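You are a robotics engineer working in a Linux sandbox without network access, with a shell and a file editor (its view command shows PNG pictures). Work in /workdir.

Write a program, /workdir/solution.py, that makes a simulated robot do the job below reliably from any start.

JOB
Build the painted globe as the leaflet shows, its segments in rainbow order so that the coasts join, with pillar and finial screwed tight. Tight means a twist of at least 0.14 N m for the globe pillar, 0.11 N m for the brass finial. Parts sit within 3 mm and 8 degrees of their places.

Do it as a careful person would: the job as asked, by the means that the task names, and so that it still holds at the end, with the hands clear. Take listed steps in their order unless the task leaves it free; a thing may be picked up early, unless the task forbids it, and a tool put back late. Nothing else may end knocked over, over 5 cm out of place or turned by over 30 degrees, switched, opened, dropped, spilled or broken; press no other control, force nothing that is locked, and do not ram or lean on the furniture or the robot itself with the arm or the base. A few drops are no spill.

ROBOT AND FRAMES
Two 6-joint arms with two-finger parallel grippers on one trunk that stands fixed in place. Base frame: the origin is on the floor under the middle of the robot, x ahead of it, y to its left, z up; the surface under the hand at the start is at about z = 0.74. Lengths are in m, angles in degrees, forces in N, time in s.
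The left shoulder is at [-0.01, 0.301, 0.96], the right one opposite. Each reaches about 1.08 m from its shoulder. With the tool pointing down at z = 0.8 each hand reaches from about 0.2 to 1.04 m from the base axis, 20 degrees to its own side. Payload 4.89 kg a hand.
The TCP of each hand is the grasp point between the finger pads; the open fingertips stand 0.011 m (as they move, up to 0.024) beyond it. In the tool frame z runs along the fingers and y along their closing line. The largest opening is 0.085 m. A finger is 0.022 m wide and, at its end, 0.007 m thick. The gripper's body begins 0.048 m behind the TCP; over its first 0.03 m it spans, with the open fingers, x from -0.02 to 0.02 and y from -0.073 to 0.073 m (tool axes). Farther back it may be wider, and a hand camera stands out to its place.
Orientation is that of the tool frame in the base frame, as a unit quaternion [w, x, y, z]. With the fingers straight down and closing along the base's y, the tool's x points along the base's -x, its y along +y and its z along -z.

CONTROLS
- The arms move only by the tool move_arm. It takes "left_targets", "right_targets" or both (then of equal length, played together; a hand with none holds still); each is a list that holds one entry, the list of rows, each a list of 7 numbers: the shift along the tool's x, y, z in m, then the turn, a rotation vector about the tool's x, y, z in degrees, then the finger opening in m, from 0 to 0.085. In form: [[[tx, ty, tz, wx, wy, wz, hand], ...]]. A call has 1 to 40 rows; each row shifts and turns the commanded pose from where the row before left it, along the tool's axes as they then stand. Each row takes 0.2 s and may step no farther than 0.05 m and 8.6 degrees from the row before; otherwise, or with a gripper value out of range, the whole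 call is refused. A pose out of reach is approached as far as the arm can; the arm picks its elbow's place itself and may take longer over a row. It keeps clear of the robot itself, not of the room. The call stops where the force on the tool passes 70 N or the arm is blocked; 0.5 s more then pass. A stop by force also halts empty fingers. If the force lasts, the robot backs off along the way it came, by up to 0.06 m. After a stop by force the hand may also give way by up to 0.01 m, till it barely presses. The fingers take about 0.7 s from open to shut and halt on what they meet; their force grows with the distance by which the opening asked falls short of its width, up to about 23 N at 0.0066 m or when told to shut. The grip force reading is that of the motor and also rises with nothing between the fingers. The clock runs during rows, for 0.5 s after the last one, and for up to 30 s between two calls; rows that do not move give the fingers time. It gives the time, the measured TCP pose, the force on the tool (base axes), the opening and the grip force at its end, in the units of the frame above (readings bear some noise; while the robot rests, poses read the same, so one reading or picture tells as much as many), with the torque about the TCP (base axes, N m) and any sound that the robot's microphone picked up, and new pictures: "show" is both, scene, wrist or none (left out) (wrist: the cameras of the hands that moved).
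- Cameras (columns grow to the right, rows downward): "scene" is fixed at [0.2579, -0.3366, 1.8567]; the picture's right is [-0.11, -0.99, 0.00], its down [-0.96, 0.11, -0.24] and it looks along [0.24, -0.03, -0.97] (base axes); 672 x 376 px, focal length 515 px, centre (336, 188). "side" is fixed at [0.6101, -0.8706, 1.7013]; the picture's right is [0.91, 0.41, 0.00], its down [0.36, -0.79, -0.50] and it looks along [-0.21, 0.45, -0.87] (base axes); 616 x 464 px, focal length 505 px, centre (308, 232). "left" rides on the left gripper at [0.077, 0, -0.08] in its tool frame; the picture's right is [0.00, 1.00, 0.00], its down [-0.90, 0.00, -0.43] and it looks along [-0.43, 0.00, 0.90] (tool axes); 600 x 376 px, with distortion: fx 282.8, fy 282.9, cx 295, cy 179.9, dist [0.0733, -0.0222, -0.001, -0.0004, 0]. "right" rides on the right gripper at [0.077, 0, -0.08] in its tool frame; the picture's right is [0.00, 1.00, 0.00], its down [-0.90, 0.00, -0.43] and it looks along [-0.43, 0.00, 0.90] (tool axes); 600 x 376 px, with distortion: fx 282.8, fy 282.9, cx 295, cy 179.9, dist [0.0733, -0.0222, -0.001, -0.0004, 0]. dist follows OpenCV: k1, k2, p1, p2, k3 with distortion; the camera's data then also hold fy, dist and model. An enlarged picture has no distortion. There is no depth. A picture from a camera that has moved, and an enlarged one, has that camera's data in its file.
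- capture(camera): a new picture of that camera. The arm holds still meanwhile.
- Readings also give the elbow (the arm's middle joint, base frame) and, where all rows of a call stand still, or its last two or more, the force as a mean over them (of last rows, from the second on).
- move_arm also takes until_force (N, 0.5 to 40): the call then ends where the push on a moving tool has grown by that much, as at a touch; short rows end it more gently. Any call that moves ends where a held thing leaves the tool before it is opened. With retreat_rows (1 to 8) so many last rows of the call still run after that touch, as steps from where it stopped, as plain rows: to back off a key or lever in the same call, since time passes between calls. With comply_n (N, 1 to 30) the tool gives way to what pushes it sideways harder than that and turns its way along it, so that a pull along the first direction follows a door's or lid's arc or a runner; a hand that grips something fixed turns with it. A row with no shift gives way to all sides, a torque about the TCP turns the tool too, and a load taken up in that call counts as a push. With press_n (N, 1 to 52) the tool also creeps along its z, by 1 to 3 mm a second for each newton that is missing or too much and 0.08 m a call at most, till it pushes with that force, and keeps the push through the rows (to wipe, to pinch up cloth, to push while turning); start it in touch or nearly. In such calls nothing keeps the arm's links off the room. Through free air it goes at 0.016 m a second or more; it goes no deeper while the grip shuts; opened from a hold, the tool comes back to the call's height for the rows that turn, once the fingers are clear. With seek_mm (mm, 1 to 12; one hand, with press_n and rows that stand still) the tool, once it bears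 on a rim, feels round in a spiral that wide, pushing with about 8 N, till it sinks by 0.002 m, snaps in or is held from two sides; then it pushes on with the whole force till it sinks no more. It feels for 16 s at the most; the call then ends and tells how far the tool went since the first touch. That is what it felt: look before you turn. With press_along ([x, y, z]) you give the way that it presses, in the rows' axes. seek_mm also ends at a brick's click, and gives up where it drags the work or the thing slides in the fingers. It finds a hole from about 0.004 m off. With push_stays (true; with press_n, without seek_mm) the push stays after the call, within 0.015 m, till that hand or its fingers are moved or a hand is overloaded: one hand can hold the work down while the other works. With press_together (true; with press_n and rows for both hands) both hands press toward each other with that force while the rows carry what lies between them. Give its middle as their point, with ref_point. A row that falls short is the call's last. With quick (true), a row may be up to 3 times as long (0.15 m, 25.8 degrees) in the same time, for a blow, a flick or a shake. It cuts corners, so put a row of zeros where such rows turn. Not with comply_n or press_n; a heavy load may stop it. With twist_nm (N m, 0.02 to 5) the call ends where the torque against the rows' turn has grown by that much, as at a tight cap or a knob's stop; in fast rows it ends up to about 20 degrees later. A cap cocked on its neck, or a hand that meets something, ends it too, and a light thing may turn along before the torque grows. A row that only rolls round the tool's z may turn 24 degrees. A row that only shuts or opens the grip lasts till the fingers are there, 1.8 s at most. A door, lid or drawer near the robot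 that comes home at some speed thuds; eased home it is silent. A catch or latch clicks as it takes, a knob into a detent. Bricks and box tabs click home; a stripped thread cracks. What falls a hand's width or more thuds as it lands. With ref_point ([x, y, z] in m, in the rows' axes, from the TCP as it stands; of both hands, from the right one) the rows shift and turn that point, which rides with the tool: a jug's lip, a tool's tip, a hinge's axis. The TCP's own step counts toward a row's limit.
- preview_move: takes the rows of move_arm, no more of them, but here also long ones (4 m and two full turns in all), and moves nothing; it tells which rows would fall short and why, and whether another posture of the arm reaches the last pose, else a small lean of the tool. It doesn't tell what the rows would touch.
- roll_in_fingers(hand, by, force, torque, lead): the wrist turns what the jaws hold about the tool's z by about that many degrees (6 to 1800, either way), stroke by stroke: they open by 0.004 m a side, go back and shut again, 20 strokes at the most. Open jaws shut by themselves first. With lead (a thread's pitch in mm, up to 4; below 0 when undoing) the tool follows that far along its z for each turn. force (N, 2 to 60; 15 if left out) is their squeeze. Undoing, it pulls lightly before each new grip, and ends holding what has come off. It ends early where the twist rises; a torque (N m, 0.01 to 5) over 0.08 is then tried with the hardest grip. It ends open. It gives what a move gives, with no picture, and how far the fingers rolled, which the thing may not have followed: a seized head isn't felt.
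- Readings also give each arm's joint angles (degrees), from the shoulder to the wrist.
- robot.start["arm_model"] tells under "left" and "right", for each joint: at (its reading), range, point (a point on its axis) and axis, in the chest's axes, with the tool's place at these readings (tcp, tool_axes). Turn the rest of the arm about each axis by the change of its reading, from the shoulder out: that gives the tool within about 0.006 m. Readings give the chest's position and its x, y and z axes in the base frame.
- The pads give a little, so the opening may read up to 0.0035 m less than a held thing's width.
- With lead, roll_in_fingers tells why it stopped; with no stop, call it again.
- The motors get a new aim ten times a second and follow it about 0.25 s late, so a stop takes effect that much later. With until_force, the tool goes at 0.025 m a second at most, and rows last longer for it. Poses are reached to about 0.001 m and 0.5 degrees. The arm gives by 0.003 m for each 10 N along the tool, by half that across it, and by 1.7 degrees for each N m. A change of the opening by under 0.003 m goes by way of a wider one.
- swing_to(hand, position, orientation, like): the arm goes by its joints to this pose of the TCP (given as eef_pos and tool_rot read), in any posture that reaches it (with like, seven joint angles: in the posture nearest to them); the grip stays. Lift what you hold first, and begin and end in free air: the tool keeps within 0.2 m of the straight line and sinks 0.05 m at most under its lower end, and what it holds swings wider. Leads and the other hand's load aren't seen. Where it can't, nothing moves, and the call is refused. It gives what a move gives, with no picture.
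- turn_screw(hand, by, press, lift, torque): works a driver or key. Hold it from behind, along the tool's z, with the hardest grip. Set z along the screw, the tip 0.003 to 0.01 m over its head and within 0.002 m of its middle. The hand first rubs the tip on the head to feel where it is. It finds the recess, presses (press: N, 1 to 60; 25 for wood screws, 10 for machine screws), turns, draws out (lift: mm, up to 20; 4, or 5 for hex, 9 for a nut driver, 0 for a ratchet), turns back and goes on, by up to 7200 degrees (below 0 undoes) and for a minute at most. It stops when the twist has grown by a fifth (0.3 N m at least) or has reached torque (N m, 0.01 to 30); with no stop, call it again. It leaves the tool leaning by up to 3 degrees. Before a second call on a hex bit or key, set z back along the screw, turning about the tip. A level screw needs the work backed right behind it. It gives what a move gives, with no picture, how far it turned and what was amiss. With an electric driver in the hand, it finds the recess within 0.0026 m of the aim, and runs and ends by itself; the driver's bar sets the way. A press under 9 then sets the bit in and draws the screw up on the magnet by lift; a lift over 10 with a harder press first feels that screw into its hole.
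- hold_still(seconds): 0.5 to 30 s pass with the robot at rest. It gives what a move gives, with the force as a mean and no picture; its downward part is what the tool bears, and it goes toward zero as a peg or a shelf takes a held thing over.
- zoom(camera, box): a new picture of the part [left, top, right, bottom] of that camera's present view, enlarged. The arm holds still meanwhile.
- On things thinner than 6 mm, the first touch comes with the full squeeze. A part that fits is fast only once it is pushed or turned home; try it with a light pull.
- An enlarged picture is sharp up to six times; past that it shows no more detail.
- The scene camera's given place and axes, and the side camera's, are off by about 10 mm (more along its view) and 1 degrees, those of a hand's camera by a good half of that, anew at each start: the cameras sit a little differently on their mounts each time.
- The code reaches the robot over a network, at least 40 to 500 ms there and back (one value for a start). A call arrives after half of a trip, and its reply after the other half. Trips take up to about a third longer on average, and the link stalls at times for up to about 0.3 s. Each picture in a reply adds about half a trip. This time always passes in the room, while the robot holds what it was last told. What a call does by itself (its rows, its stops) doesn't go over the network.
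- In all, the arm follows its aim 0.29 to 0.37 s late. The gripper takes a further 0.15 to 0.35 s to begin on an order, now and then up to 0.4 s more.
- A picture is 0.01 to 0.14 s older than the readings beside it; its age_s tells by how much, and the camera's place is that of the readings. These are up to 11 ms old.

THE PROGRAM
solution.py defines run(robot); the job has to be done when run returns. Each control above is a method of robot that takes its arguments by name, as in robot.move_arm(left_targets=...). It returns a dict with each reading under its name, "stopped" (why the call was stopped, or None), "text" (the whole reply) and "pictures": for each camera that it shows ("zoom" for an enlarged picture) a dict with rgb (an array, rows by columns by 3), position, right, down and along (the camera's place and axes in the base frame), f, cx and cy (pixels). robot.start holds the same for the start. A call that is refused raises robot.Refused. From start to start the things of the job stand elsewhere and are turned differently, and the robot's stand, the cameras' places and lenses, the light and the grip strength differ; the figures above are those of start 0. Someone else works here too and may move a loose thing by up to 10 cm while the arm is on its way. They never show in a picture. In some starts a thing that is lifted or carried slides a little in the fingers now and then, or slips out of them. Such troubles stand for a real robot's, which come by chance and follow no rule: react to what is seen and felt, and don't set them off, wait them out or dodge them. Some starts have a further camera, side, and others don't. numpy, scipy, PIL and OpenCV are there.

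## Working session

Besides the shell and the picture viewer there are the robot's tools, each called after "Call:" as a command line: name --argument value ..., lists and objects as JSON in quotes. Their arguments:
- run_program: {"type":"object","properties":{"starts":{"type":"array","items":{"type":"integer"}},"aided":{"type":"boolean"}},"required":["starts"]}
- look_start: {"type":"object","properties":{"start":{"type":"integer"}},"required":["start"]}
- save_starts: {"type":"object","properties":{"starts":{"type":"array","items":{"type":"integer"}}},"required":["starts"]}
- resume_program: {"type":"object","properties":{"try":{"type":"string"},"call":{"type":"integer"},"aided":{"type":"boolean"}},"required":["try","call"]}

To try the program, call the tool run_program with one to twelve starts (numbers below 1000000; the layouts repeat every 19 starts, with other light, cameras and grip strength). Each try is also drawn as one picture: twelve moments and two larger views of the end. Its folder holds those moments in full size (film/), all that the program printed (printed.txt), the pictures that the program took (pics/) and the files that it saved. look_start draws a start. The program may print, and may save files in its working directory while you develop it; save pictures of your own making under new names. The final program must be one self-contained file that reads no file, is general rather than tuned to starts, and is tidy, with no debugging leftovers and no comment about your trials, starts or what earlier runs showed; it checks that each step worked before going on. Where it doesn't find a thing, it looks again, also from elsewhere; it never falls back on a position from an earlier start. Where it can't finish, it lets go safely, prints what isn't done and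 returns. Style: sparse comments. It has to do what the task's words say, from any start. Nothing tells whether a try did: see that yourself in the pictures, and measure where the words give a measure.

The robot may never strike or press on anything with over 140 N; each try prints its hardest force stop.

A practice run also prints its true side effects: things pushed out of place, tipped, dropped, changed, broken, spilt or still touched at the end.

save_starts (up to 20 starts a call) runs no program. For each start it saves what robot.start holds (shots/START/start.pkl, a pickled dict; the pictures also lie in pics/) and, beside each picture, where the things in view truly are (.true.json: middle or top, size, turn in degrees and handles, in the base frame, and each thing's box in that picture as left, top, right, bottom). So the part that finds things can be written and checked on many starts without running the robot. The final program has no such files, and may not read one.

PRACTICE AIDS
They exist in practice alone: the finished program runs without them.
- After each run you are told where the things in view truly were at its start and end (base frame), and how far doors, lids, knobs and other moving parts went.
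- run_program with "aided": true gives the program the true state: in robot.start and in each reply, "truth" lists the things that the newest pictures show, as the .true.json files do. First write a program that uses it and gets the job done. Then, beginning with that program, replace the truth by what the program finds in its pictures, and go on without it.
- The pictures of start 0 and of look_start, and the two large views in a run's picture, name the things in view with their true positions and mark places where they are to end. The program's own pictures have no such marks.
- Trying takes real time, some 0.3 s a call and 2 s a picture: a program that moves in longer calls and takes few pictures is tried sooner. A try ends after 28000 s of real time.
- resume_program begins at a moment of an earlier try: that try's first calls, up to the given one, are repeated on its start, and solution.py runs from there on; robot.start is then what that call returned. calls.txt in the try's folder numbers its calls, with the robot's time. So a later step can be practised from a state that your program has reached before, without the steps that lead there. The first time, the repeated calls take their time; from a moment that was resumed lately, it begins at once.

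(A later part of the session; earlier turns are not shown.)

View /workdir/v/a.png

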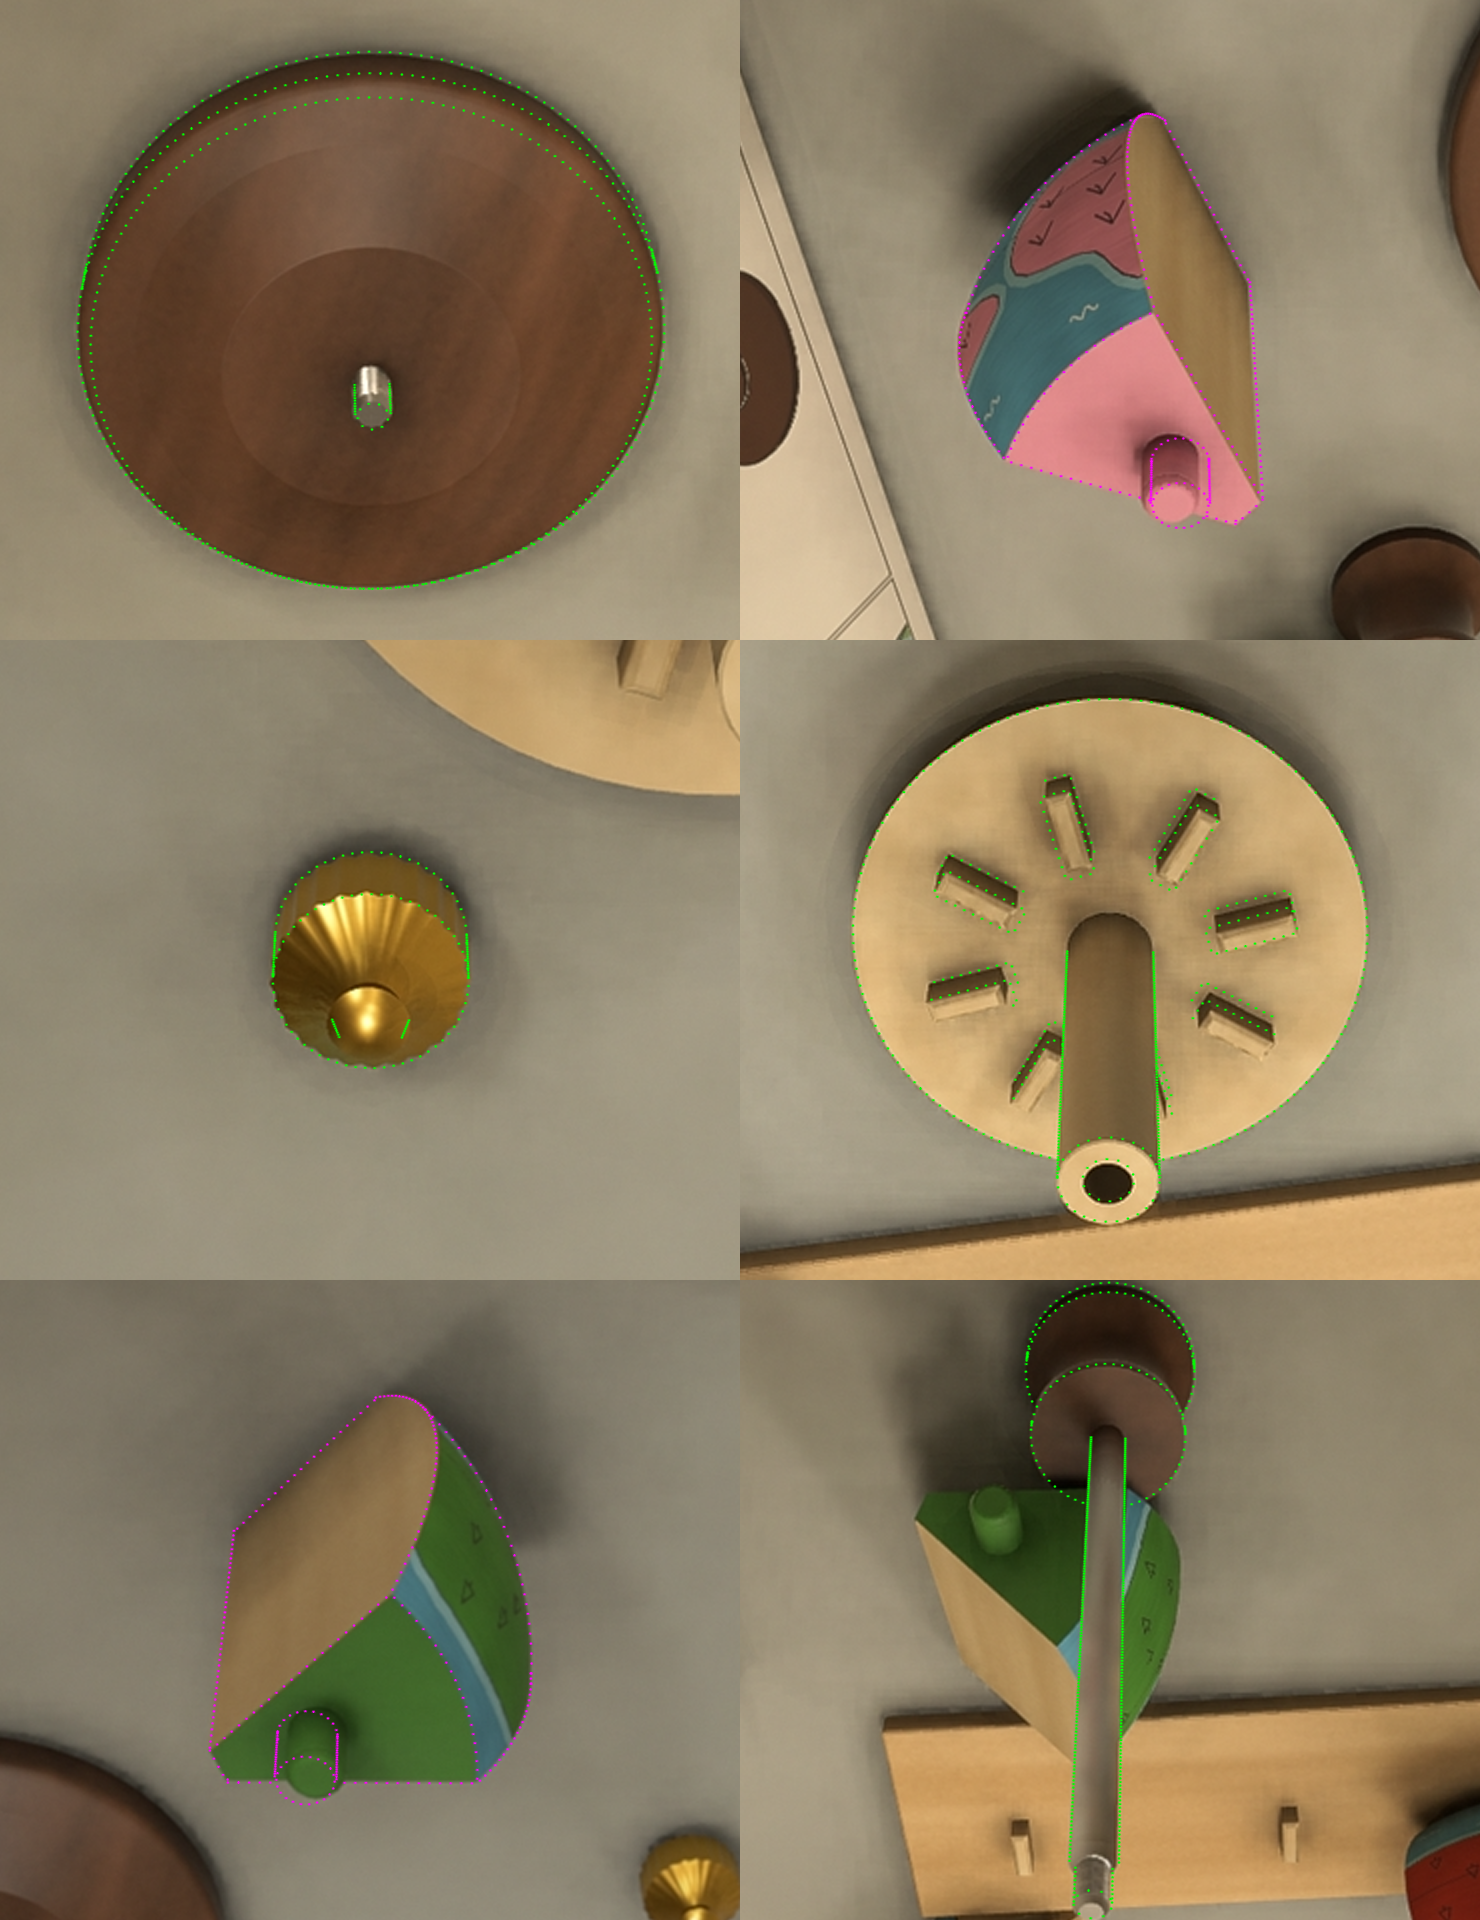

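```bash
cd /workdir && ls -la . src tools runs && cat src/a_core.py src/b_shapes.py
```

```text
.:
total 48
drwxr-xr-x  9 agent agent 4096 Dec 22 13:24 .
drwxr-xr-x 22 root  root  4096 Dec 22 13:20 ..
drwxr-xr-x  2 agent agent 4096 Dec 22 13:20 pics
drwxr-xr-x 14 agent agent 4096 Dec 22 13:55 runs
drwxr-xr-x 21 agent agent 4096 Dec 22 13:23 shots
-rw-r--r--  1 agent agent 9301 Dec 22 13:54 solution.py
drwxr-xr-x  2 agent agent 4096 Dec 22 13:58 src
drwxr-xr-x  3 agent agent 4096 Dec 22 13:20 start0
drwxr-xr-x  2 agent agent 4096 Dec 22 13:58 tools
drwxr-xr-x  3 agent agent 4096 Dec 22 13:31 v

runs:
total 56
drwxr-xr-x 14 agent agent 4096 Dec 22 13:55 .
drwxr-xr-x  9 agent agent 4096 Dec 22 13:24 ..
drwxr-xr-x  4 agent agent 4096 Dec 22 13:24 002_start0
drwxr-xr-x  4 agent agent 4096 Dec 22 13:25 003_start9
drwxr-xr-x  4 agent agent 4096 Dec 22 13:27 004_start0
drwxr-xr-x  4 agent agent 4096 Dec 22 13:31 005_start2
drwxr-xr-x  4 agent agent 4096 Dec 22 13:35 006_start2
drwxr-xr-x  4 agent agent 4096 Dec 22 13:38 007_start2
drwxr-xr-x  4 agent agent 4096 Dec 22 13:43 008_start2
drwxr-xr-x  4 agent agent 4096 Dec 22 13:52 009_start2
drwxr-xr-x  4 agent agent 4096 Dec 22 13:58 010_start19
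drwxr-xr-x  4 agent agent 4096 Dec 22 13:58 010_start24
drwxr-xr-x  4 agent agent 4096 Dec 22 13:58 010_start26
drwxr-xr-x  4 agent agent 4096 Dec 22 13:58 010_start29

src:
total 48
drwxr-xr-x 2 agent agent  4096 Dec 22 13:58 .
drwxr-xr-x 9 agent agent  4096 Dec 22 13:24 ..
-rw-r--r-- 1 agent agent  2184 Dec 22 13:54 a_core.py
-rw-r--r-- 1 agent agent 11506 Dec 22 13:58 b_shapes.py
-rw-r--r-- 1 agent agent  7967 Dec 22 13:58 c_view.py
-rw-r--r-- 1 agent agent  3774 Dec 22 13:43 x1.py
-rw-r--r-- 1 agent agent  2106 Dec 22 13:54 x_survey.py
-rw-r--r-- 1 agent agent  5011 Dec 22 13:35 xlib.py

tools:
total 44
drwxr-xr-x 2 agent agent 4096 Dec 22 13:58 .
drwxr-xr-x 9 agent agent 4096 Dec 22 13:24 ..
-rw-r--r-- 1 agent agent 2500 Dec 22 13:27 ba.py
-rw-r--r-- 1 agent agent 1930 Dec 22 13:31 cal0.py
-rw-r--r-- 1 agent agent 1775 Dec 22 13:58 dev.py
-rw-r--r-- 1 agent agent  597 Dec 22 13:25 mont.py
-rw-r--r-- 1 agent agent  545 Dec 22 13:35 plot.py
-rw-r--r-- 1 agent agent 1855 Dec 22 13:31 rect.py
-rw-r--r-- 1 agent agent  742 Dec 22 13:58 t1.py
-rw-r--r-- 1 agent agent  748 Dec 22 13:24 tab.py
-rw-r--r-- 1 agent agent  729 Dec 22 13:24 tab2.py
"""Builds the painted globe: pillar, south cap, eight segments, north cap, finial."""
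import itertools

import cv2
import numpy as np
from scipy import ndimage
from scipy.optimize import least_squares
from scipy.spatial.transform import Rotation

MM = 0.001
UP = np.array([0.0, 0.0, 1.0])
RAINBOW = ("red", "orange", "yellow", "green", "teal", "blue", "purple", "pink")


class Trouble(Exception):
    """A step did not work out."""


# ---------------------------------------------------------------- poses

def unit(v):
    return v / np.maximum(np.linalg.norm(v, axis=-1, keepdims=True), 1e-12)


def wrap(angle, period=360):
    return (angle + period / 2) % period - period / 2


def turn(vector):
    return Rotation.from_rotvec(np.array(vector, float), degrees=True).as_matrix()


def turn_of(matrix):
    return Rotation.from_matrix(matrix).as_rotvec(degrees=True)


def rot_x(angle):
    return turn([angle, 0, 0])


def rot_y(angle):
    return turn([0, angle, 0])


def rot_z(angle):
    return turn([0, 0, angle])


def heading(v):
    return np.degrees(np.arctan2(v[1], v[0]))


def tool_down(yaw, pitch=0):
    return rot_z(yaw) @ rot_y(180 + pitch)


class Pose:
    def __init__(self, p=(0, 0, 0), R=np.eye(3)):
        self.p, self.R = np.array(p, float), np.array(R, float)

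    def __matmul__(self, other):
        return Pose(self.p + self.R @ other.p, self.R @ other.R)

    def __call__(self, points):
        return np.asarray(points) @ self.R.T + self.p

    def local(self, points):
        return (points - self.p) @ self.R

    def inv(self):
        return Pose(-self.p @ self.R, self.R.T)

    def shifted(self, shift):
        return Pose(self.p + shift, self.R)

    def at_height(self, z):
        return Pose([*self.p[:2], z], self.R)

    def turned(self, R, about):
        return Pose(about + R @ (self.p - about), R @ self.R)

    def toward(self, other, share):
        return Pose(self.p + share * (other.p - self.p), self.R @ turn(share * turn_of(self.R.T @ other.R)))

    @property
    def yaw(self):
        return heading(self.R[:, 0])

    @property
    def tilt(self):
        return np.degrees(np.arccos(np.clip(self.R[2, 2], -1, 1)))


# ---------------------------------------------------------------- shapes
# Each part has its origin in its bottom plane, on the axis of the cylinder by which it is held.

def along(corners, step):
    """Evenly spread points on a polyline, and the line's direction at each."""
    corners = np.array(corners, float)
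    legs = np.diff(corners, axis=0)
    ends = np.r_[0, np.cumsum(np.linalg.norm(legs, axis=1))]
    count = max(1, round(ends[-1] / step))
    at = (np.arange(count) + 0.5) * ends[-1] / count
    leg = np.searchsorted(ends, at) - 1
    return corners[leg] + unit(legs[leg]) * (at - ends[leg])[:, None], unit(legs[leg])


def arc(radius, z, start=0, end=360):
    a = np.radians(np.linspace(start, end, 91))
    return np.c_[radius * np.cos(a), radius * np.sin(a), np.full(len(a), z)]


def stacked(pairs):
    return tuple(np.concatenate(column) for column in zip(*pairs))


def box_distance(points, half):
    q = np.abs(points) - half
    return np.linalg.norm(np.maximum(q, 0), axis=-1) + np.minimum(q.max(axis=-1), 0)


class Turned:
    """A body of revolution. Profile rows are (radius, height, paint up to the next row), in mm."""
    period = 0
    CELL, BORDER = 0.25 * MM, 6 * MM

    def __init__(self, profile, rims, handle=None, step=2 * MM):
        self.profile = np.array([row[:2] for row in profile]) * MM
        self.radius, self.height = self.profile.max(axis=0)
        self.middle = UP * self.height / 2
        self.bound = np.hypot(self.radius, self.height / 2)
        self.handle = handle and np.array(handle) * MM
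        self.creases = stacked(along(arc(r * MM, z * MM), step) for r, z in rims)
        self.meridian = along(self.profile, step / 2)
        self.skin = self._skin([row[2] for row in profile[:-1]])
        self.field = self._field()

    def _skin(self, paints):
        rings = 2 * np.pi * (self.profile[1:, 0] + self.profile[:-1, 0]) / 2
        areas = rings * np.linalg.norm(np.diff(self.profile, axis=0), axis=1)
        share = (np.arange(300) + 0.5) / 300 * areas.sum()
        band = np.searchsorted(np.cumsum(areas), share)
        t = 1 - (np.cumsum(areas)[band] - share) / areas[band]
        a, b = self.profile[band], self.profile[band + 1]
        (r, z), (dr, dz) = (a + t[:, None] * (b - a)).T, unit(b - a).T
        c, s = np.cos(2.39996 * np.arange(300)), np.sin(2.39996 * np.arange(300))
        return np.c_[r * c, r * s, z], np.c_[dz * c, dz * s, -dr], np.array(paints, dtype="U8")[band]

    def _field(self):
        r, z = np.meshgrid(np.arange(0, self.radius + self.BORDER, self.CELL),
                           np.arange(-self.BORDER, self.height + self.BORDER, self.CELL), indexing="ij")
        nearest, inside = np.full(r.shape, np.inf), np.zeros(r.shape, bool)
        for (r0, z0), (dr, dz) in zip(self.profile, np.diff(self.profile, axis=0)):
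            t = np.clip(((r - r0) * dr + (z - z0) * dz) / (dr * dr + dz * dz), 0, 1)
            nearest = np.minimum(nearest, np.hypot(r - r0 - t * dr, z - z0 - t * dz))
            if dz:
                inside ^= ((z0 > z) != (z0 + dz > z)) & (r < r0 + (z - z0) * dr / dz)
        return np.where(inside, -nearest, nearest)

    def distance(self, points):
        at = np.stack([np.hypot(points[..., 0], points[..., 1]), points[..., 2] + self.BORDER], -1) / self.CELL
        within = np.clip(at, 0, np.array(self.field.shape) - 1)
        cell = np.rint(within).astype(int)
        return self.field[cell[..., 0], cell[..., 1]] + np.linalg.norm(at - within, axis=-1) * self.CELL

    def outline(self, eye):
        """Points of the edges seen from the eye, each with the direction across its edge."""
        points, tangents = self.creases
        found = [(points, unit(np.cross(tangents, points - eye)))]
        (r, z), (dr, dz) = self.meridian[0].T, self.meridian[1].T
        cosine = (r * dz + dr * (eye[2] - z)) / (dz * np.hypot(eye[0], eye[1]) + 1e-12)
        ok = (np.abs(cosine) < 1) & (dz > 0)
        for side in (-1, 1):
            a = np.arctan2(eye[1], eye[0]) + side * np.arccos(cosine[ok])
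            found.append((np.c_[r[ok] * np.cos(a), r[ok] * np.sin(a), z[ok]],
                          np.c_[dz[ok] * np.cos(a), dz[ok] * np.sin(a), -dr[ok]]))
        return stacked(found)


def dome(centre, radii, side, paint):
    return [(r, centre + side * np.sqrt(70 ** 2 - r * r), paint) for r in np.linspace(*radii, 9)[:-1]]


class SouthCap(Turned):
    period = 45
    KEY_MIDDLE, KEY_HALF = np.array([30, 0, 26.5]) * MM, np.array([9, 3, 4.5]) * MM

    def __init__(self):
        super().__init__([(0, 0, "white"), *dome(68, (16.6, 36), -1, "white"), *dome(68, (36, 53.6), -1, "sea"),
                          (53.6, 23, "wood"), (9, 23, "wood"), (9, 106, "wood"), (0, 106)],
                         [(53.6, 23), (9, 106), (4.5, 106)], handle=(9, 76, 106))
        (x, _, z), (dx, dy, dz) = self.KEY_MIDDLE, self.KEY_HALF
        lines = [along([(x + i * dx, j * dy, h) for i, j in ((1, 1), (1, -1), (-1, -1), (-1, 1), (1, 1))], 2 * MM)
                 for h in (z - dz, z + dz - 1.5 * MM)]
        self.creases = stacked([self.creases] + [(p @ rot_z(45 * k), t @ rot_z(45 * k))
                                                 for k in range(8) for p, t in lines])

    def distance(self, points):
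        r = np.hypot(points[..., 0], points[..., 1])
        a = wrap(np.arctan2(points[..., 1], points[..., 0]), np.pi / 4)
        folded = np.stack([r * np.cos(a), r * np.sin(a), points[..., 2]], -1)
        return np.minimum(super().distance(points), box_distance(folded - self.KEY_MIDDLE, self.KEY_HALF))


class Segment:
    """An eighth of a spherical belt, with a knob on top; x points away from the globe's axis."""
    period = 360
    SPHERE, EQUATOR, TOP, INNER, KNOB_OUT, GAP = np.array([70, 45, 85, 10, 28, 0.25]) * MM
    KNOB = 5.5

    def __init__(self):
        r = self.KNOB
        self.knob = Turned([(0, 84, "own"), (r, 84, "own"), (r, 98.5, "own"), (r - 1.5, 100, "own"), (0, 100)],
                           [(r, 85), (r - 0.3, 99)], step=1.5 * MM)
        self.handle, self.height = np.array([r, 85, 100]) * MM, 100 * MM
        self.middle, self.bound = np.array([12, 0, 50]) * MM, 60 * MM
        self.axis = np.array([-self.KNOB_OUT, 0, 0])
        self.centre = self.axis + UP * self.EQUATOR
        self.flank = rot_z(112.5)[:, 0]
        heights = np.linspace(0, self.TOP, 30)
        lines = [[self._outer(z, s) for s in np.linspace(-1, 1, 15)] for z in (0, self.TOP)]
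        lines += [[self._outer(z, -1), self._inner(z, -1), self._inner(z, 1), self._outer(z, 1)]
                  for z in (1.5 * MM, self.TOP)]
        lines += [[edge(z, side) for z in heights] for side in (-1, 1) for edge in (self._inner, self._outer)]
        self.creases = stacked(along(line, 2 * MM) for line in lines)
        self.skin = self._skin()

    def _inner(self, z, side):
        return self.axis + [self.INNER, side * (-self.GAP - self.flank[0] * self.INNER) / self.flank[1], z]

    def _outer(self, z, side):
        r = np.sqrt(self.SPHERE ** 2 - (z - self.EQUATOR) ** 2)
        a = side * (np.pi / 8 - self.GAP / r)
        return self.axis + [r * np.cos(a), r * np.sin(a), z]

    def _skin(self):
        rows = []
        for z in np.linspace(3 * MM, self.TOP - 3 * MM, 9):
            for s in np.linspace(-0.88, 0.88, 6):
                rows.append((self._outer(z, s), unit(self._outer(z, s) - self.centre), "map"))
            for side, t in itertools.product((-1, 1), np.linspace(0.04, 0.95, 6)):
                rows.append(((1 - t) * self._inner(z, side) + t * self._outer(z, side),
                             self.flank * [1, side, 1], "wood"))
        for count, t in enumerate(np.linspace(0.08, 0.93, 6), 1):
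            for s in np.linspace(-1, 1, 2 * count + 1)[1::2]:
                for z, normal, paint in ((0, -UP, "wood"), (self.TOP, UP, "own")):
                    rows.append(((1 - t) * self._inner(z, s) + t * self._outer(z, s), normal, paint))
        for k in range(12):
            rows.append((UP * (91 + k / 2) * MM, rot_z(150 * k)[:, 0], "own"))
        return tuple(np.array(column) for column in zip(*rows))

    def distance(self, points):
        q = points - self.axis
        x, y, z = q[..., 0], np.abs(q[..., 1]), q[..., 2]
        outward = np.maximum(np.linalg.norm(points - self.centre, axis=-1) - self.SPHERE, self.INNER - x)
        flank = self.flank[0] * x + self.flank[1] * y + self.GAP
        body = np.maximum(np.maximum(outward, flank), np.maximum(-z, z - self.TOP))
        return np.minimum(body, self.knob.distance(points))

    def outline(self, eye):
        points, tangents = self.creases
        sight = eye - self.centre
        share = self.SPHERE / np.linalg.norm(sight)
        u = unit(np.cross(sight, [0.1, 0.2, 1]))
        a = np.linspace(0, 2 * np.pi, 220, endpoint=False)[:, None]
        normals = share * unit(sight) + np.sqrt(1 - share ** 2) * (np.cos(a) * u + np.sin(a) * np.cross(unit(sight), u))
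        limb = self.centre + self.SPHERE * normals
        on_body = self.distance(limb) < 0.01 * MM
        return stacked([(points, unit(np.cross(tangents, points - eye))), (limb[on_body], normals[on_body]),
                        self.knob.outline(eye)])


FOOT = Turned([(0, 0, "walnut"), (60, 0, "walnut"), (60, 10, "walnut"), (57, 14, "walnut"), (48, 19, "walnut"),
               (30, 22, "walnut"), (3.5, 22, "steel"), (3.5, 34, "steel"), (0, 34)],
              [(60, 0), (60, 10), (57, 14), (3, 34)])
PILLAR = Turned([(0, 0, "walnut"), (21, 0, "walnut"), (21, 6, "walnut"), (14, 13, "walnut"), (14, 31, "walnut"),
                 (18, 37, "walnut"), (18, 40, "walnut"), (4, 40, "steel"), (4, 190, "steel"), (3, 191, "steel"),
                 (3, 200, "steel"), (0, 200)],
                [(21, 0), (21, 6), (18, 40), (3, 200)], handle=(4, 155, 190))
SOUTH = SouthCap()
SEGMENT = Segment()
NORTH = Turned([(0, 0, "wood"), *dome(-40, (57.4, 36), 1, "sea"), *dome(-40, (36, 12), 1, "white"),
                (12, 29, "walnut"), (12, 43, "walnut"), (0, 43)],
               [(57.4, 0), (36, 20), (12, 29), (12, 43), (4.5, 43)], handle=(12, 29, 43))
FINIAL = Turned([(0, 0, "brass"), (9, 0, "brass"), (9, 2, "brass"), (12, 4, "brass"), (12, 15, "brass"),
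                 (5, 21, "brass"), (4, 26, "brass"), (0, 28)],
                [(12, 4), (12, 15)], handle=(12, 4, 15), step=1.2 * MM)
SHAPES = dict(foot=FOOT, pillar=PILLAR, south=SOUTH, north=NORTH, finial=FINIAL, **dict.fromkeys(RAINBOW, SEGMENT))


# ---------------------------------------------------------------- the hand

CAMERA = Pose([0.077, 0, -0.08], rot_y(-25.47) @ rot_z(90))
WIDE = 0.085


def finger_reach(opening):
    return -0.035 + np.sqrt(0.059 ** 2 - (opening / 2 - 0.0057) ** 2)


def finger_blocks(opening):
    """The links of both fingers, each as its eight corners in the tool frame."""
    y, t = opening / 2 / MM, finger_reach(opening) / MM
    links = [(11, (y, y + 7.5, t), (y, y + 7.5, t - 38)),
             (7.5, (y + 7, y + 13.5, t - 6.5), (y + 7, y + 13.5, t - 38)),
             (15, (y + 2, y + 15, t - 38), (y + 2, y + 15, t - 56)),
             (15, (y + 15, y + 31, t - 43), (y + 15, y + 33, t - 57)),
             (19, (0.8 * y + 3, 0.8 * y + 16, t - 60), (7, 20, -82)),
             (16, (y + 19, y + 33, t - 52), (50 + y / 6, 63 + y / 6, t - 94))]
    return [np.array([[[(x, side * across, end[2]) for x in (-half, half)] for across in end[:2]] for end in ends]) * MM
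            for half, *ends in links for side in (-1, 1)]
```

```bash
cd /workdir && cat src/c_view.py tools/dev.py tools/t1.py
```

```text
# ---------------------------------------------------------------- pictures

class View:
    """An undistorted picture of a hand camera."""

    def __init__(self, picture, mount, opening):
        axes = Rotation.from_matrix(np.c_[picture["right"], picture["down"], picture["along"]]).as_matrix()
        self.nominal = Pose(picture["position"], axes)
        self.tool = self.nominal @ CAMERA.inv()
        self.rgb = np.ascontiguousarray(picture["rgb"])
        self.tone = np.sqrt(cv2.GaussianBlur(self.rgb.astype(np.float32), (0, 0), 0.8) + 8)
        self.f, self.centre = picture["f"], np.array([picture["cx"], picture["cy"]]) - 0.5
        self.opening = opening
        self.paints = {}
        self.set_mount(mount)

    def set_mount(self, mount):
        self.pose = self.nominal @ mount
        free = np.zeros(self.rgb.shape[:2], np.uint8)
        free[1:-1, 1:-1] = 1
        for block in finger_blocks(self.opening):
            corners = block.reshape(-1, 3)
            corners = corners + 1.5 * MM * np.sign(corners - corners.mean(axis=0))
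            cv2.fillConvexPoly(free, cv2.convexHull(self.project(self.tool(corners)).astype(np.int32)), 0)
        self.free = free.astype(bool)

    def project(self, points):
        q = self.pose.local(points)
        return self.centre + self.f * q[..., :2] / np.maximum(q[..., 2:], 0.005)

    def cells(self, points):
        """Row and column of each point; what lies outside falls on the picture's border."""
        at = np.clip(self.project(points) + 0.5, 0, np.array(self.free.shape[::-1]) - 1).astype(np.int32)
        return at[..., 1], at[..., 0]

    def sample(self, points):
        at = self.project(points).astype(np.float32)
        return cv2.remap(self.tone, at[..., 0], at[..., 1], cv2.INTER_LINEAR, borderMode=cv2.BORDER_REPLICATE)


def calibrate(views):
    """The camera's true seat on its mount, and the points that the views have in common."""
    sift, matcher = cv2.SIFT_create(1500, contrastThreshold=0.015), cv2.BFMatcher()
    features = []
    for view in views:
        mask = cv2.erode(view.free.astype(np.uint8), np.ones((15, 15), np.uint8))
        keys, marks = sift.detectAndCompute(cv2.cvtColor(view.rgb, cv2.COLOR_RGB2GRAY), mask)
        at = (np.array([key.pt for key in keys]).reshape(-1, 2) - 0.25 - view.centre) / view.f
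        features.append((np.c_[at, np.ones(len(at))], marks))
    pairs = np.array([(i, j, *features[i][0][best.queryIdx], *features[j][0][best.trainIdx])
                      for i, j in itertools.combinations(range(len(views)), 2)
                      if min(len(features[i][0]), len(features[j][0])) > 5
                      for best, second in matcher.knnMatch(features[i][1], features[j][1], k=2)
                      if best.distance < 0.7 * second.distance]).reshape(-1, 8)
    axes, places = np.array([v.nominal.R for v in views]), np.array([v.nominal.p for v in views])
    focal = np.array([v.f for v in views])

    def meet(x, rows):
        i, j = rows[:, :2].astype(int).T
        R, p = axes @ turn(x[3:]), places + axes @ x[:3] * MM
        a, b = np.einsum("nij,nj->ni", R[i], rows[:, 2:5]), np.einsum("nij,nj->ni", R[j], rows[:, 5:])
        normal, base = np.cross(a, b), p[j] - p[i]
        size = (normal ** 2).sum(1) + 1e-12
        s, t = (np.cross(base, b) * normal).sum(1) / size, (np.cross(base, a) * normal).sum(1) / size
        miss = (base * normal).sum(1) / np.sqrt(size) / (np.hypot(s / focal[i], t / focal[j]) + 1e-9)
        return miss, (np.minimum(s, t) > 0.1) & (np.maximum(s, t) < 1) & (size > 0.02), p[i] + a * s[:, None]

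    x = np.zeros(6)
    for limit in (20, 8, 3, 1, 0.7):
        miss, sound, points = meet(x, pairs)
        good = sound & (np.abs(miss) < limit)
        if good.sum() < 60:
            raise Trouble("the hand camera could not be calibrated")
        x = least_squares(lambda y: meet(y, pairs[good])[0], x, loss="cauchy", f_scale=limit / 3).x
    return Pose(x[:3] * MM, turn(x[3:])), points[good]


# ---------------------------------------------------------------- fitting a shape's edges to pictures

def unhidden(points, eye, bodies):
    sight = unit(eye - points)
    clear = np.ones(len(points), bool)
    for shape, pose in bodies:
        to_middle = pose(shape.middle) - points
        nearest = (to_middle * sight).sum(1)
        rows = np.flatnonzero(clear & (nearest > -shape.bound)
                              & ((to_middle ** 2).sum(1) - nearest ** 2 < shape.bound ** 2))
        start, way = pose.local(points[rows]), sight[rows] @ pose.R
        t = np.maximum(nearest[rows] - shape.bound, 1.5 * MM)
        for _ in range(16 if len(rows) else 0):
            gap = shape.distance(start + way * t[:, None])
            clear[rows[gap < -0.2 * MM]] = False
            t = t + np.maximum(gap, 0.8 * MM) + 0.7 * MM
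    return clear


def find_edges(view, shape, pose, others, reach):
    """For each visible point of the outline, the picture's edges within reach across it."""
    eye = view.pose.p
    local, across = shape.outline(pose.local(eye))
    keep = view.free[view.cells(pose(local))]
    keep[keep] = unhidden(pose(local[keep]), eye, [(shape, pose), *others])
    if keep.sum() < 5:
        return None
    local, points, across = local[keep], pose(local[keep]), across[keep] @ pose.R.T
    pixel = np.linalg.norm(points - eye, axis=1) / view.f
    count = int(np.clip(reach / np.median(pixel), 3, 45)) + 2
    steps = np.arange(-count, count + 1)
    line = points[:, None] + (across * pixel[:, None])[:, None] * steps[:, None]
    sideways = (np.cross(across, unit(points - eye)) * pixel[:, None])[:, None]
    tone = sum(view.sample(line + k * sideways) for k in (-1.5, 0, 1.5)) / 3
    change = tone[:, 2:] - tone[:, :-2]
    grey = change.mean(axis=2)
    slope = np.sqrt(grey ** 2 + 3 * ((change - grey[..., None]) ** 2).sum(axis=2))
    before, here, after = slope[:, :-2], slope[:, 1:-1], slope[:, 2:]
    peak = np.where((here > before) & (here >= after) & (here > 0.12) & view.free[view.cells(line[:, 2:-2])], here, 0)
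    best = np.argsort(-peak, axis=1)[:, :4]
    fine = steps[2:-2] + np.clip((after - before) / (2 * (2 * here - before - after) + 1e-9), -0.5, 0.5)
    strength = np.take_along_axis(peak, best, 1)
    level = (points * across).sum(1)[:, None] + np.take_along_axis(fine, best, 1) * pixel[:, None]
    return local, across, level, strength / (strength + 0.35), pixel


def fit_edges(shape, guess, views, slack, frame=None, others=(), reach=6 * MM):
    """Moves the guess until its outline lies on the pictures' edges; gives the pose and the share that does.

    slack says how far it may be off along and about the frame's axes, in mm and degrees."""
    frame = frame or Pose(guess(shape.middle))
    slack = np.array(slack, float) * np.repeat([MM, np.pi / 180], 3)
    x, pose, support = np.zeros(6), guess, 0.0
    for width in np.geomspace(reach / 2, 0.25 * MM, 2 + int(np.log2(reach / MM + 1) + 0.5)):
        found = [edges for view in views if (edges := find_edges(view, shape, pose, others, 2.5 * width))]
        if not found:
            return guess, 0.0
        local, across, level, strength, pixel = stacked(found)
        blur = np.maximum(width, 0.8 * pixel)[:, None]
        for _ in range(8):
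            points = pose(local)
            miss = level - (points * across).sum(1)[:, None]
            weight = strength * np.exp(-0.5 * (miss / blur) ** 2)
            support = np.mean((weight / (strength + 0.05)).max(axis=1) > 0.3)
            weight = weight / (weight.sum(axis=1, keepdims=True) + 0.25) / (3 * blur) ** 2
            normal = across @ frame.R
            J = np.c_[normal, np.cross(frame.local(points) - x[:3] * slack[:3], normal)] * slack
            x += np.linalg.solve(J.T * weight.sum(1) @ J + np.eye(6), J.T @ (weight * miss).sum(1) - x)
            pose = frame @ Pose((x * slack)[:3], turn(np.degrees((x * slack)[3:]))) @ frame.inv() @ guess
    return pose, support


import glob,pickle,sys,time,os
for f in sorted(glob.glob('/workdir/src/[a-w]_*.py')): exec(compile(open(f).read(),f,'exec'))
np.set_printoptions(suppress=True,linewidth=200,precision=2)
NM={'weighted globe foot':'foot','globe pillar':'pillar','south cap':'south','north cap':'north','brass finial':'finial',**{c+' globe segment':c for c in RAINBOW}}
def load(d):
    log,T=pickle.load(open(d+'/log.pkl','rb'))
    V=[View(p,Pose(),WIDE) for t,L,p in log]; tags=[NM.get(t,t) for t,L,p in log]
    S=[v for v,t in zip(V,tags) if t=='survey']
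    if os.path.exists(d+'/cal.pkl'): p,R,pts=pickle.load(open(d+'/cal.pkl','rb')); m=Pose(p,R)
    else: m,pts=calibrate(S); pickle.dump((m.p,m.R,pts),open(d+'/cal.pkl','wb'))
    for v in V: v.set_mount(m)
    C={}
    for v,t in zip(V,tags):
        if t!='survey': C.setdefault(t,[]).append(v)
    return S,C,T,m,pts
def tpose(t):
    s=SHAPES[NM[t['name']]]; R=rot_z(t['yaw']); return Pose(np.array(t['centre'])-R@s.middle,R)
def draw(v,items,sc=2,crop=None,others=()):
    im=cv2.resize(v.rgb[...,::-1],None,fx=sc,fy=sc,interpolation=cv2.INTER_CUBIC)
    A=[]
    for shape,pose in items:
        P=pose(shape.outline(pose.local(v.pose.p))[0]); P=P[unhidden(P,v.pose.p,[(shape,pose),*others])&v.free[v.cells(P)]]
        uv=(v.project(P)+.5)*sc-.5; A.append(uv)
        for a in uv: cv2.circle(im,tuple(np.rint(a*16).astype(int)),10,(0,255,0) if shape is not SEGMENT else (255,0,255),-1,cv2.LINE_AA,4)
    if crop:
        A=np.vstack(A); c=(A.min(0)+A.max(0))/2 if len(A) else (300,200); im=cv2.getRectSubPix(im,crop,tuple(map(float,np.rint(c)-.5)))
    return im
def grid(ims,cols):
    ims=list(ims)
    while len(ims)%cols: ims.append(ims[0]*0)
    return np.vstack([np.hstack(ims[i:i+cols]) for i in range(0,len(ims),cols)])
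exec(open('tools/dev.py').read())
ims={}
for d in sorted(glob.glob('runs/010_*')):
    t0=time.time(); S,C,T,m,pts=load(d); print(d,m.p*1000,turn_of(m.R),len(pts),time.time()-t0,S[0].f)
    for t in T:
        n=NM.get(t['name'])
        if n in C and t['tilt']<3:
            g=tpose(t); t0=time.time(); s=SHAPES[n]
            p,q=fit_edges(s,g,C[n],[5,5,5,3,3,5]); t1=time.time()-t0
            p2,q2=fit_edges(s,g,S,[5,5,5,3,3,5])
            print(n,(p.p-g.p)*1000,turn_of(p.R@g.R.T),round(q,2),round(t1,2),'| survey',(p2.p-g.p)*1000,turn_of(p2.R@g.R.T),round(q2,2))
            ims[n if s is not SEGMENT else 'seg'+str(len(n)%2)]=draw(C[n][0],[(s,p)],2,(740,640))
print(list(ims)); cv2.imwrite('v/a.png',grid(list(ims.values())[:6],2))
```

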